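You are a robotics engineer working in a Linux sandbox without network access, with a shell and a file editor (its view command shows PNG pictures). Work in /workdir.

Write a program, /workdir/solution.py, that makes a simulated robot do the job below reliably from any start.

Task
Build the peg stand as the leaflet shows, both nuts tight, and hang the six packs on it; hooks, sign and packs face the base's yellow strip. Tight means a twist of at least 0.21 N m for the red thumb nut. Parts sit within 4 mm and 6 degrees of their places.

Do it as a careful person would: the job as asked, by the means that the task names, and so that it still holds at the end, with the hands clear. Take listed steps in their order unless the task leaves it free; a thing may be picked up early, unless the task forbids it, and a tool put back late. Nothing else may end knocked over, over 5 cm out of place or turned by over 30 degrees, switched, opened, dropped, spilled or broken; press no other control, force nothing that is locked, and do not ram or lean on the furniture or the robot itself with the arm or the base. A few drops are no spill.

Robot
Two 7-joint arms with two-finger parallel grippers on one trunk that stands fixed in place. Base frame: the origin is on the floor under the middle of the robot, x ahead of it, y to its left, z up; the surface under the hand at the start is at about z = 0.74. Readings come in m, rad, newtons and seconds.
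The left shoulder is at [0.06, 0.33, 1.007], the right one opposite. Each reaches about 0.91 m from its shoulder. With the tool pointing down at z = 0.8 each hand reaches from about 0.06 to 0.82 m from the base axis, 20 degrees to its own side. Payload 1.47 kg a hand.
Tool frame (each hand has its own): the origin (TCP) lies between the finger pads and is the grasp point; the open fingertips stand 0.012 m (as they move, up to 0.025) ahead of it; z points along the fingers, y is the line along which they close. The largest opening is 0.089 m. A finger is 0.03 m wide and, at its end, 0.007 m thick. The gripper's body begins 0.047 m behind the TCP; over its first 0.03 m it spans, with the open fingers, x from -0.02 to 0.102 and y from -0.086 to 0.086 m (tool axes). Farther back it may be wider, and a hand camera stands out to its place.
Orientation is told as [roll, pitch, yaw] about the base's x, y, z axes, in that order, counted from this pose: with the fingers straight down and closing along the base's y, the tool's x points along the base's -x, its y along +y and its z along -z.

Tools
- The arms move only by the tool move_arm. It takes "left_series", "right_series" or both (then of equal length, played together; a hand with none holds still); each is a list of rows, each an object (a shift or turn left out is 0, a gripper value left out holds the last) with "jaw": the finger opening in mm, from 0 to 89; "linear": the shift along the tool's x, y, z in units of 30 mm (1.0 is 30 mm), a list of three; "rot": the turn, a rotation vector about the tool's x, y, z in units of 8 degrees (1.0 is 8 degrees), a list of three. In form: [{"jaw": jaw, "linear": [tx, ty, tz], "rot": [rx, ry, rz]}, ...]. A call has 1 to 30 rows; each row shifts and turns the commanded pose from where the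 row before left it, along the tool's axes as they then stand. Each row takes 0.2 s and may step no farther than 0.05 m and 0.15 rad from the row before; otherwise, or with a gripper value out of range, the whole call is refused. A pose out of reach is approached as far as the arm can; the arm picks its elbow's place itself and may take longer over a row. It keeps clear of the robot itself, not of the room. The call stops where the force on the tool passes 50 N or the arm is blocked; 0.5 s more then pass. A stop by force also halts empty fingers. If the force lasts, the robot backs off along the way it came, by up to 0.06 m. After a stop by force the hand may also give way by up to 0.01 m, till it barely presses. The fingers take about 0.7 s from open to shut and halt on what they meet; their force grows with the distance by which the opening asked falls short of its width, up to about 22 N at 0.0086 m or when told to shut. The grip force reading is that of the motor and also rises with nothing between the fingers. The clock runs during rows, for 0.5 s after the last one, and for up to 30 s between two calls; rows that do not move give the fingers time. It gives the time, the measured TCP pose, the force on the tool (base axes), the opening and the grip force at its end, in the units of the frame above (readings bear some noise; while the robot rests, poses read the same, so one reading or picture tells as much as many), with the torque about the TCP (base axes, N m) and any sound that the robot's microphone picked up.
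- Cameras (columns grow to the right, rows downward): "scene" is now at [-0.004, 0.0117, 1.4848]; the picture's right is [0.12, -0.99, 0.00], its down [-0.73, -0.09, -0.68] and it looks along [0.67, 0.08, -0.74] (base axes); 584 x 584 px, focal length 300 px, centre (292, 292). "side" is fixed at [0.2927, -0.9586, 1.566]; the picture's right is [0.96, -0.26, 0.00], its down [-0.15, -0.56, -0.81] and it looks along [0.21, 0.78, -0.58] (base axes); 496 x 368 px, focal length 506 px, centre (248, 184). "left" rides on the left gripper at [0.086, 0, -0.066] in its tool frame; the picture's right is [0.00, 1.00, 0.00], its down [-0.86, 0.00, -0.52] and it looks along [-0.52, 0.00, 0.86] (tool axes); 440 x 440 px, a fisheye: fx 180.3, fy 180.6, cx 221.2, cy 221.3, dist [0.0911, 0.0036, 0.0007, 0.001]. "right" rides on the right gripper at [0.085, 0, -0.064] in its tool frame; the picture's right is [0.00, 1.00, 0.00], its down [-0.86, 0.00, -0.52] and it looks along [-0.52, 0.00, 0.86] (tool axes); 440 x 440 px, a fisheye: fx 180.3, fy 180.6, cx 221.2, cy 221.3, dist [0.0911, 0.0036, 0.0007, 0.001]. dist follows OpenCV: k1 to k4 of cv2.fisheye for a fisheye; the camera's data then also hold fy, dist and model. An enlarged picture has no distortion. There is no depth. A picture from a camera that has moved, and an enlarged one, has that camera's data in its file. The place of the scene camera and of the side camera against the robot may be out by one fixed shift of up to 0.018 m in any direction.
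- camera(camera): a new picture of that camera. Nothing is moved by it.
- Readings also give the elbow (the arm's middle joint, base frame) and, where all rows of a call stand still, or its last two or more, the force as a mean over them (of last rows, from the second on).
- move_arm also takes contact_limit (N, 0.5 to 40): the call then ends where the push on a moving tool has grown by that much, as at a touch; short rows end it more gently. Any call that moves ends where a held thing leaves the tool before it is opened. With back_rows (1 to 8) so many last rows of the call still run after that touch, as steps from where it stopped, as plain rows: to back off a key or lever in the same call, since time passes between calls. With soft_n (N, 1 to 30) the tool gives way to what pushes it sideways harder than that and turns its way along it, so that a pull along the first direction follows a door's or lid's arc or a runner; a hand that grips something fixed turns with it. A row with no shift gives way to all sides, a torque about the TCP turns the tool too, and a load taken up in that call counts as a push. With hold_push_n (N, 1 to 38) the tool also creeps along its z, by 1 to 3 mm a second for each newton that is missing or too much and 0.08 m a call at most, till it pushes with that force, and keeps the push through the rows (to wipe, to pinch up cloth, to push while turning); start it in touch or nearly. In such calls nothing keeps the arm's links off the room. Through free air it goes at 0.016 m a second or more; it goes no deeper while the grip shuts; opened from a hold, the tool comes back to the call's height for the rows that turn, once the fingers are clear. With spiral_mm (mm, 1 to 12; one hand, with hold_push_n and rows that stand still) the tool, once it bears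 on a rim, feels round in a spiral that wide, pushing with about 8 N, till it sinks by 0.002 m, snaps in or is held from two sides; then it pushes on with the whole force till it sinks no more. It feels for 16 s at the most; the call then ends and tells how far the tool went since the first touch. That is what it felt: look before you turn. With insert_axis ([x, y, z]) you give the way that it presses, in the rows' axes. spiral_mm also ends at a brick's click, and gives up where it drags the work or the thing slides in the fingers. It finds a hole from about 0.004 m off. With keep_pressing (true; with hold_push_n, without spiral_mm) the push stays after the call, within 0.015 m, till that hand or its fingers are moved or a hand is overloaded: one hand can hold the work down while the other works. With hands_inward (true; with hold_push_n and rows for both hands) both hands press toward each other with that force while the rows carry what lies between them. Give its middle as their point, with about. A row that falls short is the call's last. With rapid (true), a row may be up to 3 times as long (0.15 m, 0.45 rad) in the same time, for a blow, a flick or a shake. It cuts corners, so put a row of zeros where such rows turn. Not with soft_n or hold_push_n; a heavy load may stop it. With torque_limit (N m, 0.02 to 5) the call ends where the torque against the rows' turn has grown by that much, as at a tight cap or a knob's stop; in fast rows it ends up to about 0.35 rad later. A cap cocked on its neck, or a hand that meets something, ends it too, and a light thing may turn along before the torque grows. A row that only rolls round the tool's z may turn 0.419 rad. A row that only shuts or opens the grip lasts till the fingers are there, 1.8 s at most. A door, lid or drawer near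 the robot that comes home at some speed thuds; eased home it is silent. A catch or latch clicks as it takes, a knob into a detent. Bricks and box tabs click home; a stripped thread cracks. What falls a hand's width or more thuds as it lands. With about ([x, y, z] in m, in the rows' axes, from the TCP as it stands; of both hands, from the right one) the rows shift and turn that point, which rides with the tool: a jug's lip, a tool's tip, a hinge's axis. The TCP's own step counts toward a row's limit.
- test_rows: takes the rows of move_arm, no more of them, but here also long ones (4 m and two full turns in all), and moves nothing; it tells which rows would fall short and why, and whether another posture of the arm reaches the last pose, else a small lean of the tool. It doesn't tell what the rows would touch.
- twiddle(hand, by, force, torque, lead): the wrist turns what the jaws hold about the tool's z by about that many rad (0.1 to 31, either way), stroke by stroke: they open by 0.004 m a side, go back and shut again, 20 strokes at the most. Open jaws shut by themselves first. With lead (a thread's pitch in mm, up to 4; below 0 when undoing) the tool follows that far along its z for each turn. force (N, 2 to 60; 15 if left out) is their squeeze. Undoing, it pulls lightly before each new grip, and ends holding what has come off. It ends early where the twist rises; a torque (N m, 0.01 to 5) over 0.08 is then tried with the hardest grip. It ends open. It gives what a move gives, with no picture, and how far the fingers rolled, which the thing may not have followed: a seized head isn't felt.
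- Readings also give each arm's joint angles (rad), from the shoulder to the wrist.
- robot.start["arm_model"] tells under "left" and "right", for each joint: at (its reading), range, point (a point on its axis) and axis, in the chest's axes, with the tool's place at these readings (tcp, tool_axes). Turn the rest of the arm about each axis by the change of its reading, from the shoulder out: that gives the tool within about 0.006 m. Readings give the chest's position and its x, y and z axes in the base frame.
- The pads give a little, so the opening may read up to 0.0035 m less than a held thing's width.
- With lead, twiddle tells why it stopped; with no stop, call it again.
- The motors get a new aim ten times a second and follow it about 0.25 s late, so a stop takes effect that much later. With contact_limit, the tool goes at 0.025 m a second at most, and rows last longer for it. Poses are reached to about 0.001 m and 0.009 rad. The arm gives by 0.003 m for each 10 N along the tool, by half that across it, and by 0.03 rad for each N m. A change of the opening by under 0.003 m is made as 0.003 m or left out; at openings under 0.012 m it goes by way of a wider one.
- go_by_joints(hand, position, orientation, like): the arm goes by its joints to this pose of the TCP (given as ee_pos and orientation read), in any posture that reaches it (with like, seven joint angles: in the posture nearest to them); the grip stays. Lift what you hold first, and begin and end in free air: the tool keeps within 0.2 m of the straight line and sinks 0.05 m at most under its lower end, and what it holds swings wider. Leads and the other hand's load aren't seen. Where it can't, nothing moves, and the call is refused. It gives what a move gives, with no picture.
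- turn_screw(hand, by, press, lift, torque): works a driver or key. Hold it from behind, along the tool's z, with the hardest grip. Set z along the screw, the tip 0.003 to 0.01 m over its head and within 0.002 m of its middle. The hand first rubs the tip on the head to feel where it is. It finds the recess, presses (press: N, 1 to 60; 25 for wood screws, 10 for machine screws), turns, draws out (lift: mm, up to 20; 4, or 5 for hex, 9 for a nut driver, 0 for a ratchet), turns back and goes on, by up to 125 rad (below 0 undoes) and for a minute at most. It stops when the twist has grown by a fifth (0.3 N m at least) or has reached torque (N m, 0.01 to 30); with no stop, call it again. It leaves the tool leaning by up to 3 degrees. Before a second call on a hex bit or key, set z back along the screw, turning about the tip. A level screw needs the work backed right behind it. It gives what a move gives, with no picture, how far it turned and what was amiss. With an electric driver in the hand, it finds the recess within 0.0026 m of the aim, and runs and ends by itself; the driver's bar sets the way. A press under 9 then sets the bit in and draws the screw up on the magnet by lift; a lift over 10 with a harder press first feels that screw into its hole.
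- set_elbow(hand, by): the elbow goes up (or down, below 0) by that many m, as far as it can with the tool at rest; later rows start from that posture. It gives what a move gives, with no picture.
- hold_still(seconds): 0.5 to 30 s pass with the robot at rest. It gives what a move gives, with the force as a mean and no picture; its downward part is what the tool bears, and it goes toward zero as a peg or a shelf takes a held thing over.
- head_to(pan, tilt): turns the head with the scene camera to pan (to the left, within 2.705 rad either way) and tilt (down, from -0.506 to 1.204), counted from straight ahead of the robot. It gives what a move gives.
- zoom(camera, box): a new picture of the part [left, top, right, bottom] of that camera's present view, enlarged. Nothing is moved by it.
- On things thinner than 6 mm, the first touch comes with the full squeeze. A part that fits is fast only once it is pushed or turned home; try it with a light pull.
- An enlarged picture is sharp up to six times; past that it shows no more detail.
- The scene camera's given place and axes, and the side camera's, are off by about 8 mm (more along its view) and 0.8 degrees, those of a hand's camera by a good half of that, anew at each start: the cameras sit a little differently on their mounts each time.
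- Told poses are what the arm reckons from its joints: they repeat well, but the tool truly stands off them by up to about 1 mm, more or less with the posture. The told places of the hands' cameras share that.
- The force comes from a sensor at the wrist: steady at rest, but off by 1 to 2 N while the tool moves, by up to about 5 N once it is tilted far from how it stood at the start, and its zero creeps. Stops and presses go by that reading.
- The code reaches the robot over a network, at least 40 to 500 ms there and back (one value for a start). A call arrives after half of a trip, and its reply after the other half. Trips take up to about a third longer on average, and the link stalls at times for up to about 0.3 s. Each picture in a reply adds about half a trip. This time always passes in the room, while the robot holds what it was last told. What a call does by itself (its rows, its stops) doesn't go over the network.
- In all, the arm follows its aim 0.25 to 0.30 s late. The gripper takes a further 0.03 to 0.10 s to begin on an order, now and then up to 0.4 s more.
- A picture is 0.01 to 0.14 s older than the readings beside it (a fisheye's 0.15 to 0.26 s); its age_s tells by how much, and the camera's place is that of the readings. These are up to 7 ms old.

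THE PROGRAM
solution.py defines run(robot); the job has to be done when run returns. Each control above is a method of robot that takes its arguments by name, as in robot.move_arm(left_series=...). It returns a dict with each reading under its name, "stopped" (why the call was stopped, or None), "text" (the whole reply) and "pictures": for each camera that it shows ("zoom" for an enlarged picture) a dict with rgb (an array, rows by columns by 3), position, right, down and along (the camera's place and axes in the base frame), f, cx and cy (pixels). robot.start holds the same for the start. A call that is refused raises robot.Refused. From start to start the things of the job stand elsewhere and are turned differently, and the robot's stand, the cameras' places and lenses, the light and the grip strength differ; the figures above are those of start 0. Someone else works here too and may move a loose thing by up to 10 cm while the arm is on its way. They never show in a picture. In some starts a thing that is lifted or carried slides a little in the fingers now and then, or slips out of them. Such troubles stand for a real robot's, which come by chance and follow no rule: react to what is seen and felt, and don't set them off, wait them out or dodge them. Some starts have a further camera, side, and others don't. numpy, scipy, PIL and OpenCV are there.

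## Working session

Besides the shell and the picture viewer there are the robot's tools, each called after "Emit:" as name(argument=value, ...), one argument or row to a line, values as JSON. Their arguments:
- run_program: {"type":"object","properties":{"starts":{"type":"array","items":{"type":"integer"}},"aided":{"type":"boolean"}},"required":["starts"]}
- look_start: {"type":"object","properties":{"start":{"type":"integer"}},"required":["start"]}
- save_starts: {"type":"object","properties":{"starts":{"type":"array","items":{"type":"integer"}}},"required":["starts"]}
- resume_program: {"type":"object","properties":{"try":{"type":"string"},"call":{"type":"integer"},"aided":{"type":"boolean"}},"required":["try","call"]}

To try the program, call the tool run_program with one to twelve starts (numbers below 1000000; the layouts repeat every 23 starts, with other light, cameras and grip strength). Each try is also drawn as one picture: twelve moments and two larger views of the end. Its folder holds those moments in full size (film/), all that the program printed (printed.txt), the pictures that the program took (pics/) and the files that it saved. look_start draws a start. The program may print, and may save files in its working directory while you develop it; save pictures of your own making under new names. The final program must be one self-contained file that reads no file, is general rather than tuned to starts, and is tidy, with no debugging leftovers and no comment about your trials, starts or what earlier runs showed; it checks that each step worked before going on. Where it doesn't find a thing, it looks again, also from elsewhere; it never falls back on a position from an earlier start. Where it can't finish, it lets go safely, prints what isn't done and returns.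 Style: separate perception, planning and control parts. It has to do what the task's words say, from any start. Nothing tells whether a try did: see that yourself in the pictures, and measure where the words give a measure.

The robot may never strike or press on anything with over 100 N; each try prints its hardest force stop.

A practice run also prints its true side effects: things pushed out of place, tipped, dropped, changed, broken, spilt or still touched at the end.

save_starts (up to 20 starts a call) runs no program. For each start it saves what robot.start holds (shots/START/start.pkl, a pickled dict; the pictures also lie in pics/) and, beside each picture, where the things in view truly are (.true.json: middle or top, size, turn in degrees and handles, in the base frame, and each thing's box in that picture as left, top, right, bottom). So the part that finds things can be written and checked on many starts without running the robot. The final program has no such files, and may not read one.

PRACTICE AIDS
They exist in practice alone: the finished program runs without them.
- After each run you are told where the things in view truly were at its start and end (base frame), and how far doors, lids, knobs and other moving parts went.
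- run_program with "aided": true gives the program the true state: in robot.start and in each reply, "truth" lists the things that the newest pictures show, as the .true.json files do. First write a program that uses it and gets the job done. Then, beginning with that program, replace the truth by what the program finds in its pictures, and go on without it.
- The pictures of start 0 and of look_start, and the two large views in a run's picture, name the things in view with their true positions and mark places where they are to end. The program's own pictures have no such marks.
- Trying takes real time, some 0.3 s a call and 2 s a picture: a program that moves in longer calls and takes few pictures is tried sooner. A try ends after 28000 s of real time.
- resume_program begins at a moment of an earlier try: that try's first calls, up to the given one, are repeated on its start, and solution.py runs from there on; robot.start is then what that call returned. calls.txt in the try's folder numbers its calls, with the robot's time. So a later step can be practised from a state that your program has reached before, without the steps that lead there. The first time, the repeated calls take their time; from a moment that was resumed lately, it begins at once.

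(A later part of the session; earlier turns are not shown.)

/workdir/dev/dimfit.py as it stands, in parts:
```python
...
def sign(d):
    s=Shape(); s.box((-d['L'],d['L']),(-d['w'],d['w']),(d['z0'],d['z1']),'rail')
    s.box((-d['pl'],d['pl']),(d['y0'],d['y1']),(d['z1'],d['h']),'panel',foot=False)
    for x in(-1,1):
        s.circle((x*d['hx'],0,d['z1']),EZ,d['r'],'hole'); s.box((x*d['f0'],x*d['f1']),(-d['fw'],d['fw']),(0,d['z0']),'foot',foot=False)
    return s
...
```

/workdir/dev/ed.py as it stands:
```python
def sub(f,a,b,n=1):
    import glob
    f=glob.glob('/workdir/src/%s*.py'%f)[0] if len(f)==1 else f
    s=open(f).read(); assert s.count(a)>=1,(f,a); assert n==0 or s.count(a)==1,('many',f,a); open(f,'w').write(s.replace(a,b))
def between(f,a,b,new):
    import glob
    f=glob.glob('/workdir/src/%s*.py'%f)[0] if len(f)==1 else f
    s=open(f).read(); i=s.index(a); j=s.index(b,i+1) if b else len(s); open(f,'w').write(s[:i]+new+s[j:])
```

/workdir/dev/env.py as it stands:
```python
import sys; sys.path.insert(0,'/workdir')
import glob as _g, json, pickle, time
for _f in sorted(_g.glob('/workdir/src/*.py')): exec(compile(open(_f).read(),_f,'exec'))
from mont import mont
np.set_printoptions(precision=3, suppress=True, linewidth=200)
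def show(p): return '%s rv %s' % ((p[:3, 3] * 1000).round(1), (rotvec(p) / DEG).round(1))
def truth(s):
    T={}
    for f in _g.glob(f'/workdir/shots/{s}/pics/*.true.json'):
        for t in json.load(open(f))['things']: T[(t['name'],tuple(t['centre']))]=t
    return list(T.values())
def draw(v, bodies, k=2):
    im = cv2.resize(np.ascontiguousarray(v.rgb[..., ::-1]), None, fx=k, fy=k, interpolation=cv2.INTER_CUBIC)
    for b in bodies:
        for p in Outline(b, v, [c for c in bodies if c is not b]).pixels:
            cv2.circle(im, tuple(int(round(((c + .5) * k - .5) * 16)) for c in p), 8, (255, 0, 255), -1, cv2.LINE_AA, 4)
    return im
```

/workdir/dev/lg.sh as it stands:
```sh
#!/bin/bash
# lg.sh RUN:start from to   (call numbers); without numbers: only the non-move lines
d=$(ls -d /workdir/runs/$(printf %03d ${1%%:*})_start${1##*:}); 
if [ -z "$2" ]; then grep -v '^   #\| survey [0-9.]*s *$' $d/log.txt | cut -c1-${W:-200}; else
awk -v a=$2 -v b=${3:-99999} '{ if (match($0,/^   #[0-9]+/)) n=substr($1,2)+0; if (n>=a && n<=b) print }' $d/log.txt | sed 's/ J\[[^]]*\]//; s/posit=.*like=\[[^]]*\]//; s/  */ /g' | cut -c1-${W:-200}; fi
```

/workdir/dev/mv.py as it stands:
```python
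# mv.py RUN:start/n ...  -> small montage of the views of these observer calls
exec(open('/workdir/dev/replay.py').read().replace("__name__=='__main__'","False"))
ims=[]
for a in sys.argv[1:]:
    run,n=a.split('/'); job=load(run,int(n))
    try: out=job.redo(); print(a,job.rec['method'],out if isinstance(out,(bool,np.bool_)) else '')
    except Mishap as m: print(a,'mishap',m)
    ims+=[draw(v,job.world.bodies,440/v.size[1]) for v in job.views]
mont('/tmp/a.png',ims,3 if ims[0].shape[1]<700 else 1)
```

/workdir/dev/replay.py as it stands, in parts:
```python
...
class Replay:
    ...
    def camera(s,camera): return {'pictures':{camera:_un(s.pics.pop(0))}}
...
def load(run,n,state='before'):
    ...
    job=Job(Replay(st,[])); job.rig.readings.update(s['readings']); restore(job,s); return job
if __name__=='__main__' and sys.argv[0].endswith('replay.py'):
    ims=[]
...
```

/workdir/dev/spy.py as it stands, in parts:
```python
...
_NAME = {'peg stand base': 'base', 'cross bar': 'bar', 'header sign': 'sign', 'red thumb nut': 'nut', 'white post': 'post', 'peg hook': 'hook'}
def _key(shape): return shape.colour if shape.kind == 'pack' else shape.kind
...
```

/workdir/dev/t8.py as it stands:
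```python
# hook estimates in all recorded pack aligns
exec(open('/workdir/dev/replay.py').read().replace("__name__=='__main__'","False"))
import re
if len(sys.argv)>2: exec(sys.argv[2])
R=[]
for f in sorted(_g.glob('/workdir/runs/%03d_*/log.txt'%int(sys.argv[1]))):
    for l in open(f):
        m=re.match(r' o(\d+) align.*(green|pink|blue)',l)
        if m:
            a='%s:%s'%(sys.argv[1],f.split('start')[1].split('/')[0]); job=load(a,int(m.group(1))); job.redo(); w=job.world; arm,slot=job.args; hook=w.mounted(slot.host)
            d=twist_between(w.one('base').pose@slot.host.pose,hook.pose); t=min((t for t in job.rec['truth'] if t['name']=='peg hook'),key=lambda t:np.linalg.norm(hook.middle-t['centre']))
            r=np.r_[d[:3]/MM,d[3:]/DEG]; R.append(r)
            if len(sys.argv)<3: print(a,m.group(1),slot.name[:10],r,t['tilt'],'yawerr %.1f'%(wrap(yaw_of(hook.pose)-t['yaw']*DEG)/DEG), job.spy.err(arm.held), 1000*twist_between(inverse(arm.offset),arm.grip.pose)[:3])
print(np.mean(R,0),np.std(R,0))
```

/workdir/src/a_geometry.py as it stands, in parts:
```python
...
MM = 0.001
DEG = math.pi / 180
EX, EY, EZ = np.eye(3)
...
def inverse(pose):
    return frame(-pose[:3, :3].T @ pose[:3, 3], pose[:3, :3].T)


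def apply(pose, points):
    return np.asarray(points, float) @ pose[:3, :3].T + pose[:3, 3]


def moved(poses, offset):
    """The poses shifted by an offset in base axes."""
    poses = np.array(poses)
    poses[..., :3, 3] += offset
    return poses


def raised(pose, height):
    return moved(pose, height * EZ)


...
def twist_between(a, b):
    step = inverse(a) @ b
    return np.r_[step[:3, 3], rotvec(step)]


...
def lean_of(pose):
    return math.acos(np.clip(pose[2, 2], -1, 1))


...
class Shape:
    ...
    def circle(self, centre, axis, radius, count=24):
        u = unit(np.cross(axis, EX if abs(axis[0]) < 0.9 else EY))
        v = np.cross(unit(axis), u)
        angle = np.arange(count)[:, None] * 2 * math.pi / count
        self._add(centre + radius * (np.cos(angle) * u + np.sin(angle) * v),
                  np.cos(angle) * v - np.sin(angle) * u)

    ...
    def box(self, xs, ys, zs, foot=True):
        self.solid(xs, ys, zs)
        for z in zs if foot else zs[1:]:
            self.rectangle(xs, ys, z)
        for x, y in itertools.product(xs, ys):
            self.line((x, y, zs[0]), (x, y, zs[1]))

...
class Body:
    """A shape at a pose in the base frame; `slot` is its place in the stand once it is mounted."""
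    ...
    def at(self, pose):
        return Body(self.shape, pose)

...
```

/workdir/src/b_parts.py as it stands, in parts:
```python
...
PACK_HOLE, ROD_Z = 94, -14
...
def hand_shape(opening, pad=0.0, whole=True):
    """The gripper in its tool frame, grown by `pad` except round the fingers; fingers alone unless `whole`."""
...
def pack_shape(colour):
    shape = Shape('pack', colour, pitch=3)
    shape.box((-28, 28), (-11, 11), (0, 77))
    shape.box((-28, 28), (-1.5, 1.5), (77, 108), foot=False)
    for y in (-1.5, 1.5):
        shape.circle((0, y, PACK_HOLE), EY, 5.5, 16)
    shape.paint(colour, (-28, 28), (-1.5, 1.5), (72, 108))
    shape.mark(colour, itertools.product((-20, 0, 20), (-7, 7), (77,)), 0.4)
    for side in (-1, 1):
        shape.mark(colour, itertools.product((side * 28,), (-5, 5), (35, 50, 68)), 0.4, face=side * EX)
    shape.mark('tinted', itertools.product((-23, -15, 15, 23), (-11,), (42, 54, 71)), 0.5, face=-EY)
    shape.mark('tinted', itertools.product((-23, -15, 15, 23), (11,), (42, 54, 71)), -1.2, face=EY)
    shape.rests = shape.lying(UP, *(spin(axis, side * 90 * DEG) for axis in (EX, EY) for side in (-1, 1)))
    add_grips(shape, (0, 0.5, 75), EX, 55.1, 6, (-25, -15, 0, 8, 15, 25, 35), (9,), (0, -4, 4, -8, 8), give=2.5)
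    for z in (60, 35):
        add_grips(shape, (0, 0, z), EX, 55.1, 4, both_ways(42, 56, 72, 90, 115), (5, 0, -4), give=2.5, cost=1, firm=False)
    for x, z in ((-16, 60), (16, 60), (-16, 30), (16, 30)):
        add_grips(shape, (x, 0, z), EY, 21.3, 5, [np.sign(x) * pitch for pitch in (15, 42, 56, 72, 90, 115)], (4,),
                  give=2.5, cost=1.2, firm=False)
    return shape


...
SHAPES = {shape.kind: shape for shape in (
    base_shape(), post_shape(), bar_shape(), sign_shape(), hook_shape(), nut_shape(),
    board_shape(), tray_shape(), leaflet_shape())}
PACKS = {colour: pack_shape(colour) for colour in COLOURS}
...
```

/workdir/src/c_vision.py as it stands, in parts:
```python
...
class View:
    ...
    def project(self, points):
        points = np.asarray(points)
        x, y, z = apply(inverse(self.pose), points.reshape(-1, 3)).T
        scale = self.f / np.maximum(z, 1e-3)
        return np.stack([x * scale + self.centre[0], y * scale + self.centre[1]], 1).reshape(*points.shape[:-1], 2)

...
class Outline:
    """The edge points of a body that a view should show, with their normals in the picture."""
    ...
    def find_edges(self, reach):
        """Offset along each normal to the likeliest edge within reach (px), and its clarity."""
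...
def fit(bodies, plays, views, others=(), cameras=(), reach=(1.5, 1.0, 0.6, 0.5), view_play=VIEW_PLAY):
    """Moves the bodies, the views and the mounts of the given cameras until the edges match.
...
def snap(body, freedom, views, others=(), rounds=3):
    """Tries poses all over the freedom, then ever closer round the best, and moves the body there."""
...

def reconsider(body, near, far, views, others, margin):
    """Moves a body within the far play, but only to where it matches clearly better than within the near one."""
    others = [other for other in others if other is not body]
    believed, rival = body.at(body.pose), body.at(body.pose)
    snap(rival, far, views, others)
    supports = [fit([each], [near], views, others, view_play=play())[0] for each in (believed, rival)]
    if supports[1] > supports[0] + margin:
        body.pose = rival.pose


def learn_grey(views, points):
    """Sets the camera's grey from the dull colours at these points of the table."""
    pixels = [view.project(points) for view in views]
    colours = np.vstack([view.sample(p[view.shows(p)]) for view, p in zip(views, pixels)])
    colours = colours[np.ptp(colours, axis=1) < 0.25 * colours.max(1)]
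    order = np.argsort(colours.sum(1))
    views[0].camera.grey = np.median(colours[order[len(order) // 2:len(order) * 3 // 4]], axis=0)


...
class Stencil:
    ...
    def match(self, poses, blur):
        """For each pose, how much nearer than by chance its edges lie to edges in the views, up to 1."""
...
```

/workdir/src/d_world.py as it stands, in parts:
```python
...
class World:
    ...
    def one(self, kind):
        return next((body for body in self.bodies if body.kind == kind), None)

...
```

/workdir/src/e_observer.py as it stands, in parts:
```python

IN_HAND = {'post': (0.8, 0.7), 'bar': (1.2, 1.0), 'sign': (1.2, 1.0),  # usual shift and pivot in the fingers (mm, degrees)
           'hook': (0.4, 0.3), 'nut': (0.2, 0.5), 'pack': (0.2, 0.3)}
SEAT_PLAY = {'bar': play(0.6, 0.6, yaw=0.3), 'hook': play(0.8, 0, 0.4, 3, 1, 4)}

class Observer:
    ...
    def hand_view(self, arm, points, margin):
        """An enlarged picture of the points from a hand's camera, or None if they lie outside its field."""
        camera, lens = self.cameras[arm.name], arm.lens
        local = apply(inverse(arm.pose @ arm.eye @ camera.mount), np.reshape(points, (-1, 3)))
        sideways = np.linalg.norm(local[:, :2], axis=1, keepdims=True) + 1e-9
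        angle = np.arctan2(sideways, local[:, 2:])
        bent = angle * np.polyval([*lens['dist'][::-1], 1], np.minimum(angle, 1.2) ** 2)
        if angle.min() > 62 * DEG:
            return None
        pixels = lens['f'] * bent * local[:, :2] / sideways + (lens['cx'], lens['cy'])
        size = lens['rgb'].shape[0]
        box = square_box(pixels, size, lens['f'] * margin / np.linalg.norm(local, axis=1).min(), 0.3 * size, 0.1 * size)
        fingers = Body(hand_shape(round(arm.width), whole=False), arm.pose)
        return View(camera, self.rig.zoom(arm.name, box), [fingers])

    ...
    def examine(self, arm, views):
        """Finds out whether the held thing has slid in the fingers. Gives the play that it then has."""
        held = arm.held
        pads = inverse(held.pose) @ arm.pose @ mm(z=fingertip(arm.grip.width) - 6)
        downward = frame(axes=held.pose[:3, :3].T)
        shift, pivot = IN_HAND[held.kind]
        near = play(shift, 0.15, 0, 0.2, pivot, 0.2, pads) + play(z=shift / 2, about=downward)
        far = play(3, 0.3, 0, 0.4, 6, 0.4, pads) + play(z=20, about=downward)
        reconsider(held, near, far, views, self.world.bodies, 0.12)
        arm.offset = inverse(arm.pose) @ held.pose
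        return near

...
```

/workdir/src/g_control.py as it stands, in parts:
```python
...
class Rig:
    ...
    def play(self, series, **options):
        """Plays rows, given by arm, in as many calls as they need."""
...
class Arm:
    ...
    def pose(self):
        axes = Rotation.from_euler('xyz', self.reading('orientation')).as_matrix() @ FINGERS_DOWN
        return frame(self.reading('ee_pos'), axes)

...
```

View /tmp/a.png

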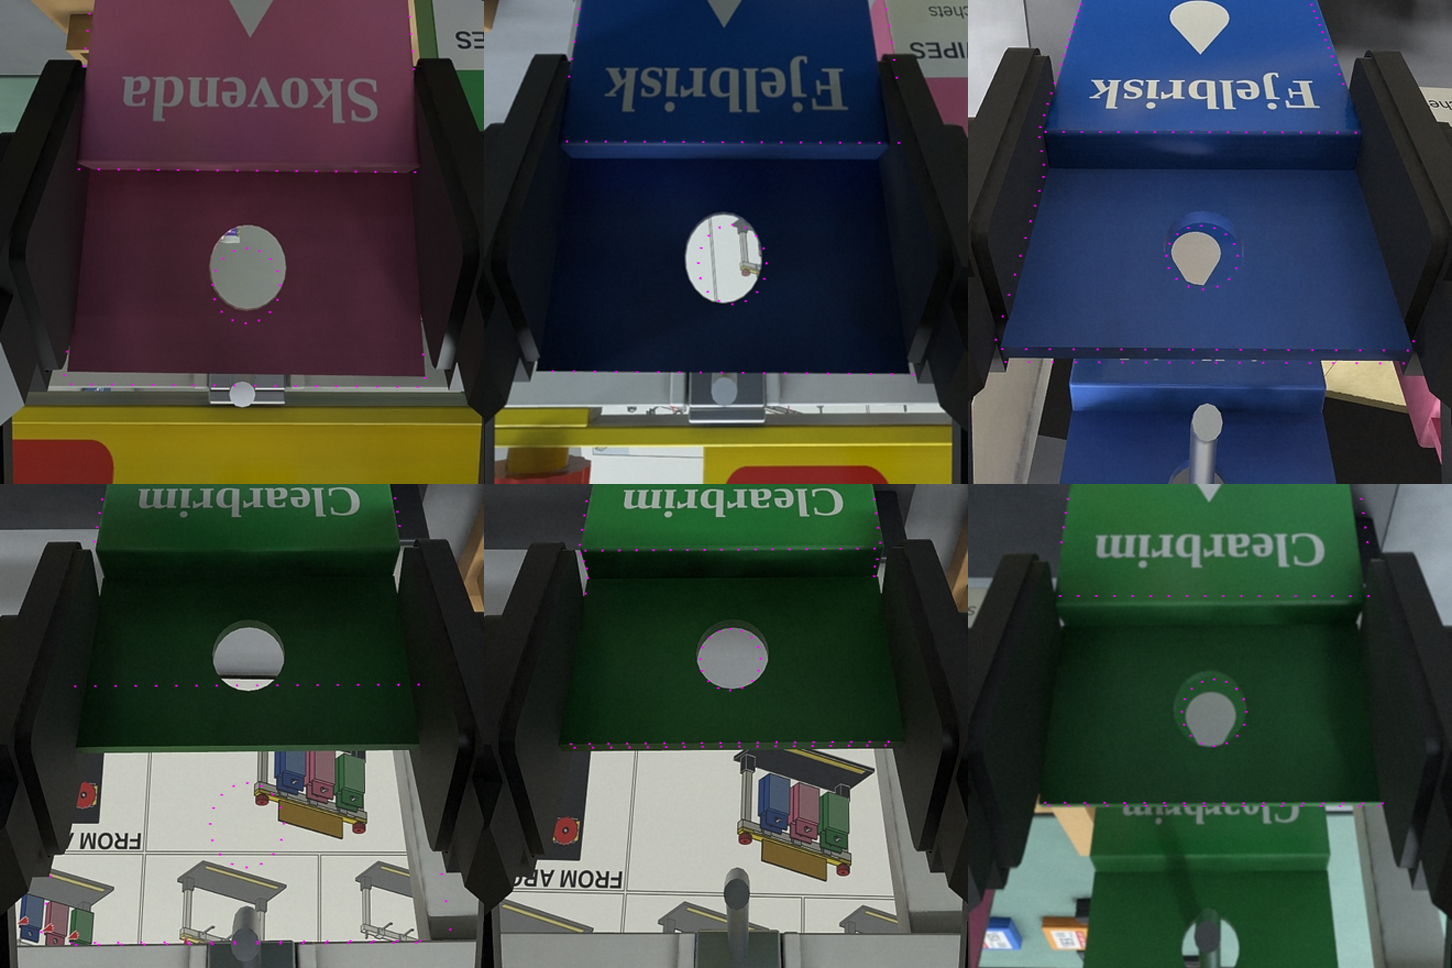

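```bash
cd /workdir && python3 - <<'E'
exec(open('dev/ed.py').read())
sub('b',"    shape.box((-28, 28), (-1.5, 1.5), (77, 108), foot=False)\n    for y in (-1.5, 1.5):\n        shape.circle((0, y, PACK_HOLE), EY, 5.5, 16)\n","    shape.box((-28, 28), (-1.5, 1.5), (77, 108))\n    for y in (-1.5, 1.5):\n        shape.circle((0, y, PACK_HOLE), EY, 6, 20)\n")
sub('e',"hand_shape(round(arm.width), whole=False)","hand_shape(round(arm.width) + 2, whole=False)")
between('c',"def reconsider(","def learn_grey",'''def reconsider(body, near, far, views, others, margin, drops=(0.0,)):
    """Moves a body within the far play, but only to where it matches clearly better than within the near one.

    The far play is tried from as many starts as there are drops (m) below the body's pose.
    """
    others = [other for other in others if other is not body]
    believed, rivals = body.at(body.pose), [body.at(raised(body.pose, -drop)) for drop in drops]
    for rival in rivals:
        snap(rival, far, views, others)
    support, *supports = (fit([each], [near], views, others, view_play=play())[0] for each in (believed, *rivals))
    if max(supports) > support + margin:
        body.pose = rivals[np.argmax(supports)].pose


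''')
sub('e',"play(3, 0.3, 0, 0.4, 6, 0.4, pads) + play(z=20, about=downward)","play(3, 0.3, 0, 0.4, 6, 0.4, pads) + play(z=4.5, about=downward)")
sub('e',"self.world.bodies, 0.12)","self.world.bodies, 0.12, SLIDES)")
sub('e',"'hook': play(0.8, 0, 0.4, 3, 1, 4)}","'hook': play(0.8, 0, 0.5, 0.7, 0.3, 0.7)}\nSLIDES = np.array([0, 7, 14, 21]) * MM")
E
cat > dev/t9.py <<'E'
# held-part errors in all recorded aligns: t9.py "runs" kindregex [code]
exec(open('/workdir/dev/replay.py').read().replace("__name__=='__main__'","False"))
import re
if len(sys.argv)>3: exec(sys.argv[3])
R=collections.defaultdict(list)
for run in sys.argv[1].split():
  for f in sorted(_g.glob('/workdir/runs/%03d_*/log.txt'%int(run))):
    for l in open(f):
        m=re.match(r' o(\d+) align \S+ \S*slid\[[^]]*\]\S*\s+(%s) e'%sys.argv[2],l)
        if m:
            a='%s:%s'%(run,f.split('start')[1].split('/')[0])
            try: job=load(a,int(m.group(1))); job.redo()
            except Exception as e: print(a,m.group(1),repr(e)); continue
            w=job.world; arm,slot=job.args; b=arm.held
            t=min((t for t in job.rec['truth'] if _NAME.get(t['name'],t['name'].split()[0])==_key(b.shape)),key=lambda t:np.linalg.norm(b.middle-t['centre']),default=None)
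            if not t: continue
            e=np.r_[b.pose[:3,:3].T@(b.middle-t['centre'])*1000,lean_of(b.pose)/DEG-t['tilt']]; R[b.kind].append(e)
            if np.abs(e).max()>2.4: print(a,m.group(1),slot.name[:12],e.round(1),t['tilt'],(1000*twist_between(inverse(arm.offset),arm.grip.pose)[:3]).round(1))
for k,v in R.items(): print(k,len(v),'med',np.median(v,0).round(1),'mad',np.mean(np.minimum(np.abs(v),5),0).round(2))
E
python3 dev/t9.py "22 25" 'green|pink|blue'
```

```text
22:276 0360 IndexError('pop from empty list')
22:276 0424 IndexError('pop from empty list')
22:276 0452 IndexError('pop from empty list')
22:276 0523 IndexError('pop from empty list')
22:276 0557 IndexError('pop from empty list')
22:280 0332 IndexError('pop from empty list')
22:280 0362 rear pink pa [-0.4  3.5  0.2  0.8] 0 [-2.6 -0.3  1.7]
22:280 0393 IndexError('pop from empty list')
22:281 0304 IndexError('pop from empty list')
22:281 0337 IndexError('pop from empty list')
22:281 0369 IndexError('pop from empty list')
22:281 0401 IndexError('pop from empty list')
22:292 0336 IndexError('pop from empty list')
22:292 0367 IndexError('pop from empty list')
22:292 0375 IndexError('pop from empty list')
22:292 0404 IndexError('pop from empty list')
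22:292 0450 IndexError('pop from empty list')
22:292 0457 IndexError('pop from empty list')
22:292 0486 IndexError('pop from empty list')
22:293 0330 IndexError('pop from empty list')
22:293 0359 IndexError('pop from empty list')
22:293 0392 IndexError('pop from empty list')
22:293 0423 IndexError('pop from empty list')
25:301 1243 front pink p [ 3.7  3.7 -3.5 -3.3] 4 [ 1.4 -0.1 25.8]
25:302 0564 rear blue pa [-0.8  4.   0.8 -0.3] 1 [-3.6 -0.   0.6]
25:302 0658 front blue p [-0.   2.6 -0.2 -0.2] 1 [ 0.  -0.1  0. ]
25:307 0433 rear green p [-0.7  3.5 -0.5  0. ] 3 [ 1.8  0.6 16.4]
25:307 0465 rear pink pa [0.2 4.6 1.3 1.3] 1 [-3.   0.2 -0.3]
25:307 0495 rear blue pa [0.5 2.8 0.7 0.9] 1 [-2.5  0.4  1.6]
25:307 0527 front green  [-0.3  2.7  0.6 -1.2] 3 [-1.2  0.3  0.3]
25:307 0628 front blue p [0.3 4.3 0.  0.8] 1 [-1.7  0.4  1.4]
pack 35 med [-0.   1.9  0.3  0. ] mad [0.5 1.9 0.6 0.9]
```

```bash
cd /workdir && cat > /tmp/q.py <<'E'
exec(open('/workdir/dev/replay.py').read().replace("__name__=='__main__'","False"))
import re
for f in sorted(_g.glob('/workdir/runs/025_*/log.txt')):
    for l in open(f):
        m=re.match(r' o(\d+) align \S+ \S*slid\[[^]]*\]\S*\s+(green|pink|blue) e',l)
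        if m:
            a='25:%s'%(f.split('start')[1].split('/')[0]); job=load(a,int(m.group(1))); arm=job.args[0]; b=arm.held; p0=b.pose.copy(); job.redo()
            t=min((t for t in job.rec['truth'] if t['name'].split()[0]==_key(b.shape)),key=lambda t:np.linalg.norm(b.middle-t['centre']))
            dy=(p0[:3,:3].T@(b.middle-t['centre']))[1]
            b.pose=moved(b.pose,-dy*p0[:3,1])
            v=[v for v in job.views if v.camera.name!='scene'][-1]; v.error=np.eye(4)
            o=Outline(b,v); off,cl=o.find_edges(1.5*MM*o.scale); off=off/v.f*o.depth*1000; L=o.local*1000
            out=v.project(apply(b.pose,o.local+np.c_[np.sign(L[:,0])*1e-4,0*L[:,0],0*L[:,0]]))-o.pixels; sx=np.sign((out*o.normals).sum(1))
            rad=L-[0,0,94]; rad[:,1]=0; out=v.project(apply(b.pose,o.local+rad*1e-5))-o.pixels; sr=np.sign((out*o.normals).sum(1))
            def med(k,s): k=k&(cl>.3); return np.median((off*s)[k]) if k.sum()>1 else np.nan
            tab=(np.abs(L[:,0])>27.9)&(L[:,2]>78); body=(np.abs(L[:,0])>27.9)&(L[:,2]<76); hole=(np.abs(L[:,0])<6.1)&(np.abs(L[:,2]-94)<6.1)
            print(a,m.group(1),'tab %.1f body %.1f holeX %.1f holeZ up %.1f down %.1f top %.1f'%(med(tab&(L[:,0]>0),sx)+med(tab&(L[:,0]<0),sx),med(body&(L[:,0]>0),sx)+med(body&(L[:,0]<0),sx),med(hole&(L[:,0]>4),sr)+med(hole&(L[:,0]<-4),sr),med(hole&(L[:,2]>98),sr),med(hole&(L[:,2]<90),sr),med(L[:,2]>107.9,sr)))
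E
python3 /tmp/q.py 2>&1 | grep -v Warn
```

```text
25:300 0417 tab -1.2 body -1.0 holeX -0.2 holeZ up 0.4 down -0.7 top 0.8
25:300 0425 tab -0.9 body -0.7 holeX 0.0 holeZ up -0.8 down 0.3 top -0.0
25:301 0428 tab -0.8 body -1.1 holeX 0.1 holeZ up -0.5 down 0.0 top 0.2
25:301 0459 tab -0.8 body -1.1 holeX 0.1 holeZ up -1.2 down 0.9 top -0.3
25:301 0492 tab 0.0 body -0.9 holeX 0.5 holeZ up 0.1 down 0.6 top 0.9
25:301 0501 tab -0.4 body -1.0 holeX 0.3 holeZ up -0.8 down 0.2 top -0.1
25:301 0536 tab -0.1 body -1.2 holeX -0.4 holeZ up -0.1 down 0.6 top 0.6
25:301 0738 tab nan body -1.9 holeX -0.1 holeZ up 0.3 down -0.2 top 1.0
25:301 0773 tab -0.5 body -0.7 holeX -0.1 holeZ up -0.5 down -0.4 top 0.3
25:301 1243 tab 0.4 body nan holeX nan holeZ up -0.3 down nan top nan
25:301 1340 tab -1.0 body -1.2 holeX 0.3 holeZ up -0.8 down 0.7 top -0.0
25:301 1375 tab -1.1 body -1.2 holeX 0.2 holeZ up -0.5 down 0.6 top 0.2
25:302 0501 tab -1.0 body -1.0 holeX 0.4 holeZ up -0.1 down 0.0 top 0.7
25:302 0538 tab -0.3 body -1.0 holeX -0.0 holeZ up -1.3 down -0.1 top -0.4
25:302 0564 tab 1.2 body 1.5 holeX -0.5 holeZ up -1.0 down 0.0 top -0.3
25:302 0600 tab -1.1 body -1.0 holeX -0.4 holeZ up -0.9 down 1.3 top -0.3
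25:302 0627 tab -1.6 body -1.5 holeX -1.8 holeZ up -0.5 down -1.2 top 0.7
25:302 0658 tab -1.7 body -1.8 holeX 0.4 holeZ up 0.1 down 0.3 top 0.9
25:305 0397 tab -0.1 body -0.6 holeX -0.1 holeZ up nan down 1.1 top -0.4
25:305 0431 tab -1.4 body -1.0 holeX -0.3 holeZ up 0.1 down 0.5 top 0.8
25:305 0461 tab -1.2 body -1.0 holeX -0.3 holeZ up -0.3 down -0.3 top 0.4
25:305 0495 tab -0.9 body -1.0 holeX -0.4 holeZ up 0.3 down 0.3 top 1.1
25:305 0526 tab nan body -0.9 holeX -0.7 holeZ up 0.2 down 0.2 top 1.2
25:305 0560 tab 0.3 body -0.7 holeX nan holeZ up nan down -0.4 top -0.7
25:307 0427 tab -0.9 body -1.2 holeX 0.2 holeZ up 0.1 down -0.8 top 0.4
25:307 0433 tab nan body -1.5 holeX 0.2 holeZ up 0.5 down 0.1 top 0.6
25:307 0465 tab -1.6 body -1.3 holeX -0.1 holeZ up -1.4 down 0.2 top 0.3
25:307 0495 tab -0.5 body -0.8 holeX 0.3 holeZ up -0.8 down -0.4 top 0.0
25:307 0527 tab -1.4 body -1.1 holeX 0.4 holeZ up 0.3 down -1.0 top 0.5
25:307 0561 tab -1.1 body -1.3 holeX 0.5 holeZ up 0.3 down 0.2 top 1.0
25:307 0628 tab -1.2 body -1.3 holeX -0.1 holeZ up -0.7 down 0.6 top -0.0
```

```bash
cd /workdir && python3 - <<'E'
exec(open('dev/ed.py').read())
sub('e',"hand_shape(round(arm.width) + 2, whole=False)","hand_shape(round(arm.width), whole=False)")
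E
cat > /tmp/q.py <<'E'
exec(open('/workdir/dev/replay.py').read().replace("__name__=='__main__'","False"))
import re
for f in sorted(_g.glob('/workdir/runs/02[125]_*/o*_align.pkl')):
    rec=pickle.load(open(f,'rb')); arm=rec['args'][0][1]; i,g,o=rec['before']['held'][arm]; k,p,_=rec['before']['bodies'][i]; sh=SHAPES.get(k) or PACKS[k]; b=Body(sh,p)
    t=min((t for t in rec['truth'] if _NAME.get(t['name'],t['name'].split()[0])==k),key=lambda t:np.linalg.norm(b.middle-t['centre']),default=None)
    if t:
        e=np.r_[p[:3,:3].T@(t['centre']-b.middle)*1000,t['tilt']-lean_of(p)/DEG]
        if np.abs(e).max()>2.8: print(f[14:35],k,e.round(1),t['tilt'])
E
python3 /tmp/q.py
```

```text
021_start257/o0162_al hook [-2.1  0.1  0.4  2.9] 3
021_start267/o0148_al hook [-3.1 -0.5  0.4  0.7] 1
021_start269/o0155_al hook [ 0.8 -0.6  0.4  4.8] 5
021_start271/o0129_al hook [-3.2 -0.7  0.5  0.7] 1
021_start271/o0155_al hook [-3.2 -1.4  0.9  0.9] 1
021_start271/o0188_al hook [-2.9 -0.9  0.2  0.9] 1
021_start271/o0216_al sign [-0.4 -0.2 -8.7 -0.5] 0
021_start271/o0254_al nut [-0.4  0.6 -3.9 -0.1] 0
021_start271/o0260_al nut [ 1.9  0.8 -3.1  0.8] 1
022_start276/o0155_al hook [ 0.2 -0.3 -0.4  2.8] 3
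022_start276/o0237_al sign [ 1.3  0.  -2.9 -0.1] 0
022_start280/o0488_al pink [  8.  -40.9 -55.4  45.5] 49
022_start281/o0246_al nut [ 3.  -0.5 -2.3 -0.3] 0
022_start281/o0401_al blue [-0.6  6.   7.1 23.4] 28
022_start292/o0404_al green [ 0.3 -0.9 -7.3  0.1] 1
022_start292/o0450_al pink [ 0.7  2.5 -5.1  0.4] 1
022_start293/o0214_al hook [ 1.1 -0.9  0.4  4.7] 5
025_start300/o0174_al post [-3.  -0.1  1.3  1.6] 2
025_start301/o0148_al post [-2.8  2.  -0.   0.9] 1
025_start301/o0182_al bar [-0.2  0.9 -3.2 -0.2] 0
025_start301/o0738_al green [  0.3  -4.9 -12.1   8.7] 12
025_start301/o1243_al pink [ -3.7  -3.1 -22.2   0.8] 4
025_start305/o0240_al hook [ 0.8 -1.1 -0.4  2.8] 3
025_start305/o0270_al hook [ 0.4 -1.2  0.2  2.8] 3
025_start305/o0302_al sign [-4.1  0.1  0.4 -0.3] 0
025_start307/o0427_al green [ -0.6  -0.8 -16.9   0.6] 1
025_start307/o0433_al green [  0.5  -2.9 -13.8  -1.9] 3
```

```bash
cd /workdir && python3 - <<'E'
exec(open('dev/ed.py').read())
between('e',"IN_HAND = ","SEAT_PLAY = ",'''# How far a held thing is usually off in the fingers, and how far it may be: shift (mm) and pivot (degrees).
IN_HAND = {'post': ((0.8, 0.7), (3, 6)), 'bar': ((1.2, 1.0), (4, 6)), 'sign': ((1.2, 1.0), (4, 6)),
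           'hook': ((0.4, 0.3), (3, 6)), 'nut': ((0.2, 0.5), (3, 6)), 'pack': ((0.2, 0.3), (1, 2))}
''')
sub('e',"        shift, pivot = IN_HAND[held.kind]\n","        (shift, pivot), (far_shift, far_pivot) = IN_HAND[held.kind]\n")
sub('e',"play(3, 0.3, 0, 0.4, 6, 0.4, pads)","play(far_shift, 0.3, 0, 0.4, far_pivot, 0.4, pads)")
E
python3 dev/t9.py "25" '\w+'; python3 dev/t9.py "21 22" 'post|bar|sign|hook|nut' | grep -v IndexError
```

```text
25:300 0235 hook for the [-0.4  1.1  1.   2.5] 1 [ 0.   0.2 -2.1]
25:301 0182 cross bar [ 0.  -0.9  3.2  0.7] 0 [-0.2 -0.1 -0.1]
25:301 0269 hook for the [-0.5  2.5  0.2 -0.7] 1 [-0.2 -0.  -0. ]
25:301 0299 sign [ 3.2  2.  -4.2  1. ] 0 [ 4.2 -1.   4.1]
25:301 0738 front green  [-0.2  5.8  1.9 -5.8] 12 [ 0.1  0.2 10.3]
25:301 1243 front pink p [ 3.6  3.1 22.2 -0.8] 4 [ 0.   0.1 -0. ]
25:302 0214 hook for the [ 0.1  0.9 -0.2  2.5] 2 [ 2.9 -0.1 -0.9]
25:302 0658 front blue p [-0.   2.5 -0.2 -0.1] 1 [ 0.1 -0.1  0. ]
25:305 0270 hook for the [ 1.6  1.2  0.4 -2.4] 3 [-2.5 -0.2 -0.8]
25:307 0433 rear green p [-0.6  3.7 -0.8  0.7] 3 [ 1.4  0.6 16.7]
post 12 med [ 0.3  0.   0.2 -0.1] mad [0.7 0.4 0.7 0.2]
bar 6 med [-0.2 -0.2  0.2  0.2] mad [0.3 0.5 0.8 0.4]
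hook 18 med [ 0.2  1.1  0.3 -0.8] mad [0.7 1.  0.8 1.1]
sign 6 med [ 0.1 -0.   0.1  0.3] mad [0.9 0.7 1.  0.4]
nut 11 med [ 0.  -0.3  1.1  0.3] mad [0.5 0.6 1.  0.4]
pack 31 med [ 0.   1.2  0.6 -0.1] mad [0.5 1.4 0.9 0.7]
```

```bash
cd /workdir && grep -n "IN_HAND\|SLIDES\|SEAT_PLAY" src/*.py; W=200 dev/lg.sh 25:301 | sed -n 1,48p
```

```text
src/e_observer.py:4:IN_HAND = {'post': ((0.8, 0.7), (3, 6)), 'bar': ((1.2, 1.0), (4, 6)), 'sign': ((1.2, 1.0), (4, 6)),
src/e_observer.py:6:SEAT_PLAY = {'bar': play(0.6, 0.6, yaw=0.3), 'hook': play(0.8, 0, 0.5, 0.7, 0.3, 0.7)}
src/e_observer.py:7:SLIDES = np.array([0, 7, 14, 21]) * MM
src/e_observer.py:138:        (shift, pivot), (far_shift, far_pivot) = IN_HAND[held.kind]
src/e_observer.py:141:        reconsider(held, near, far, views, self.world.bodies, 0.12, SLIDES)
src/e_observer.py:165:        if host.kind in SEAT_PLAY:
src/e_observer.py:167:            snap(host, SEAT_PLAY[host.kind], views, world.bodies)
src/e_observer.py:168:            fit([host], [SEAT_PLAY[host.kind] / 2], views, world.others(host))
 o0007 first_survey 4.5s  lack ['nut'] 
 o0034 calibrate 9.0s True lack ['nut'] 
 o0034 head_clues 0.1s nut [[643, 199, 740], [736, 204, 742]] lack ['nut'] 
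 o0047 study 6.2s nut at [643.6 199.4 740. ]: True lack ['nut'] nut e[1.  2.3 0.3] a2 t25/25
 o0047 head_clues 0.1s nut [[736, 204, 742]] lack ['nut'] 
 o0059 study 6.7s nut at [737.  204.2 742. ]: True  nut e[0.4 2.5 1.3] a11 t1/0
== left post  #61 130s cpu 29s
 HOP right bar [421.8 -26.8 740. ] y-92 l0 -> [ 580. -100.  740.] y180 l0 table grip [-40.    0.   27.2] y0 t0 w20 c1.5 cpu 32
 o0065 inspect 0.2s   bar e[ 0.6 -0.6  0.2] a1 t0/0
== left post  #84 168s cpu 33s
 DRAG [611.3  37.7 740. ] y-3 l0 -> [551.3  67.7 740. ] y-3 l0
 o0087 inspect 0.2s   base e[ 0.6  0.8 -0.1] a0 t0/0
 o0092 inspect 0.2s   base e[0.6 0.7 0.1] a0 t0/0
== left post  #106 208s cpu 36s
 HOP left post [651.4 258.5 752. ] y-86 l0 -> [426.2 108.3 750. ] y-92 l0 slot grip [  0.    0.  141.2] y0 t0 w16 c0.0 cpu 37
 o0109 inspect 0.1s   post e[-1.3  0.9 -0. ] a2 t0/0
 o0118 align 0.6s slid[-0.1 -0.3 -0.7]/1  post e[ 0.2  0.7 -0.1] a1 t1/1; base e[-0.   1.5 -0. ] a1 t0/0
 o0128 confirm 0.2s True  post e[-0.3  0.7  1.2] a0 t0/0
== right post  #134 241s cpu 39s
 HOP left post [648.1 349.  752. ] y93 l0 -> [689.7 101.1 750. ] y179 l0 slot grip [  2.3   0.  141. ] y0 t10 w16 c0.0 cpu 39
 o0138 inspect 0.1s   post e[0.6 3.1 0.9] a0 t1/0
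 o0148 align 0.7s slid[ 1.8 -0.3 -0.6]/1  post e[-0.6  2.2  0.9] a0 t0/1; base e[-0.6  0.6 -0. ] a1 t0/0
 o0159 confirm 0.1s True  post e[-0.5  1.7  1.8] a1 t0/0
== cross bar  #166 282s cpu 42s
 HOP left bar [579.7 -99.6 740.3] y180 l0 -> [559.2 102.6 895. ] y179 l0 slot grip [ 0.   0.  26.8] y0 t0 w25 c0.0 cpu 42
 o0169 inspect 0.2s   bar e[0.5 0.9 1.1] a1 t0/0
 o0182 align 0.8s slid[ 0.3 -0.1  1.9]/0  bar e[0.2 1.  1.2] a-0 t0/0; base e[-0.2  1.6 -0. ] a1 t0/0
 o0191 confirm 0.2s True  bar e[-0.1  1.2  0.2] a1 t0/0
== hook for the green packs  #197 316s cpu 44s
 HOP left hook [566.8 359.7 783.4] y-88 l1 -> [479.5 105.  911. ] y-1 l0 slot grip [ 0.   0.  17.1] y180 t0 w26 c0.0 cpu 44
 o0200 inspect 0.1s   hook e[-0.   2.4  0.3] a1 t1/1
 o0212 align 0.8s slid[ 1.6 -0.1 -0.6]/1  hook e[-0.2  0.9  0.8] a0 t1/1; bar e[-0.9  2.  -0. ] a1 t0/0
 o0220 confirm 0.2s True  hook e[-1.3  0.2  1.4] a1 t0/1
== hook for the pink packs  #226 349s cpu 46s
 HOP left hook [570.4 299.9 782.9] y-87 l1 -> [559.1 104.  911. ] y-1 l0 slot grip [ 0.   0.  17.1] y180 t0 w26 c0.0 cpu 47
 o0229 inspect 0.1s   hook e[0.  1.7 1. ] a2 t1/1
 o0238 align 1.0s slid[ 0.  -0.1  0.1]/0  hook e[-1.   0.3 -0.9] a1 t0/1; bar e[-1.   1.5 -0. ] a1 t0/0
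 o0248 confirm 0.1s True  hook e[-1.2  1.  -2.9] a1 t0/1
== hook for the blue packs  #254 381s cpu 49s
 HOP left hook [570.9 239.  784.5] y-89 l3 -> [639.  101.9 911. ] y-1 l0 slot grip [ 0.   0.  17.1] y180 t0 w26 c0.0 cpu 49
 o0257 inspect 0.1s   hook e[-0.4  1.9  0.4] a1 t1/1
 o0269 align 1.0s slid[-0.3 -0.1 -0.1]/0  hook e[-0.7  1.5  0.3] a-1 t0/1; bar e[-1.3  1.1 -0. ] a1 t0/0
 o0277 confirm 0.2s True  hook e[-0.3  1.3  0.7] a-0 t0/0
== sign  #283 416s cpu 51s
 HOP left sign [370.5  -0.1 740. ] y92 l0 -> [559.1 103.  911. ] y-1 l0 slot grip [ 0.   0.  40.5] y180 t0 w3 c0.0 cpu 51
 o0286 inspect 0.2s   sign e[ 0.4 -0.2  0.6] a1 t0/0
 o0299 align 1.0s slid[ 2.9 -0.8 -4.7]/4  sign e[3.  1.6 4.6] a0 t4/0; base e[-0.1  1.8 -0. ] a1 t0/0
 o0310 confirm 0.2s True  sign e[3.6 0.8 4.2] a1 t0/0
```

```bash
cd /workdir && python3 dev/mv.py 25:301/299; W=170 dev/lg.sh 25:301 295 312
```

```text
25:301/299 align 
 #295 431s L 1 jaw0 [369.8 0.1 780.4] y-88 t0 F[-0.3 0.4 -0.1] w2.9 
 #296 433s L 4 [370.1 0. 815.4] y-88 t0 F[ 0. 0.3 -0.6] w2.9 
 #298 438s L 23 [559.1 103.3 993.9] y179 t0 F[ 0. 0.5 -0.3] w2.9 
 #299 440s L 3 conta=4 [559.2 103. 980.9] y179 t0 F[ 0. 0.4 -0.3] w2.9 
 o0299 align 1.0s slid[ 2.9 -0.8 -4.7]/4 sign e[3. 1.6 4.6] a0 t4/0; base e[-0.1 1.8 -0. ] a1 t0/0
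 #304 442s L 3 conta=4 [556.8 103. 970.9] y179 t4 F[ 2.4 0.5 -0.1] w2.9 
 #305 443s L 1 conta=4 [556.9 102.8 970.3] y179 t4 F[2.6 0.1 0.1] w2.9 
 #306 444s L 1 conta=4 [556.7 103.5 969.8] y179 t4 F[ 4.1 0.1 -0.3] w2.9 
 #307 445s L 4 conta=3 [557.1 103.5 962.5] y179 t4 F[ 3.3 0.3 -1.1] w2.9 row 4: TOUCH 
 #308 464s L 6 hold_=10 spira=4 [560. 101. 950.8] y180 t4 F[-0.6 1. 7.5] w3.2 first touch=[0.0038, -0.0018, -0.0005]
 #309 465s L 1 jaw31 [560.4 101.1 950.7] y180 t4 F[-0.3 0.4 0. ] w30.7 
 #310 467s L 6 [ 561.4 101.4 1003. ] y180 t4 F[-0.2 0.5 0.1] w30.7 
 o0310 confirm 0.2s True sign e[3.6 0.8 4.2] a1 t0/0
```

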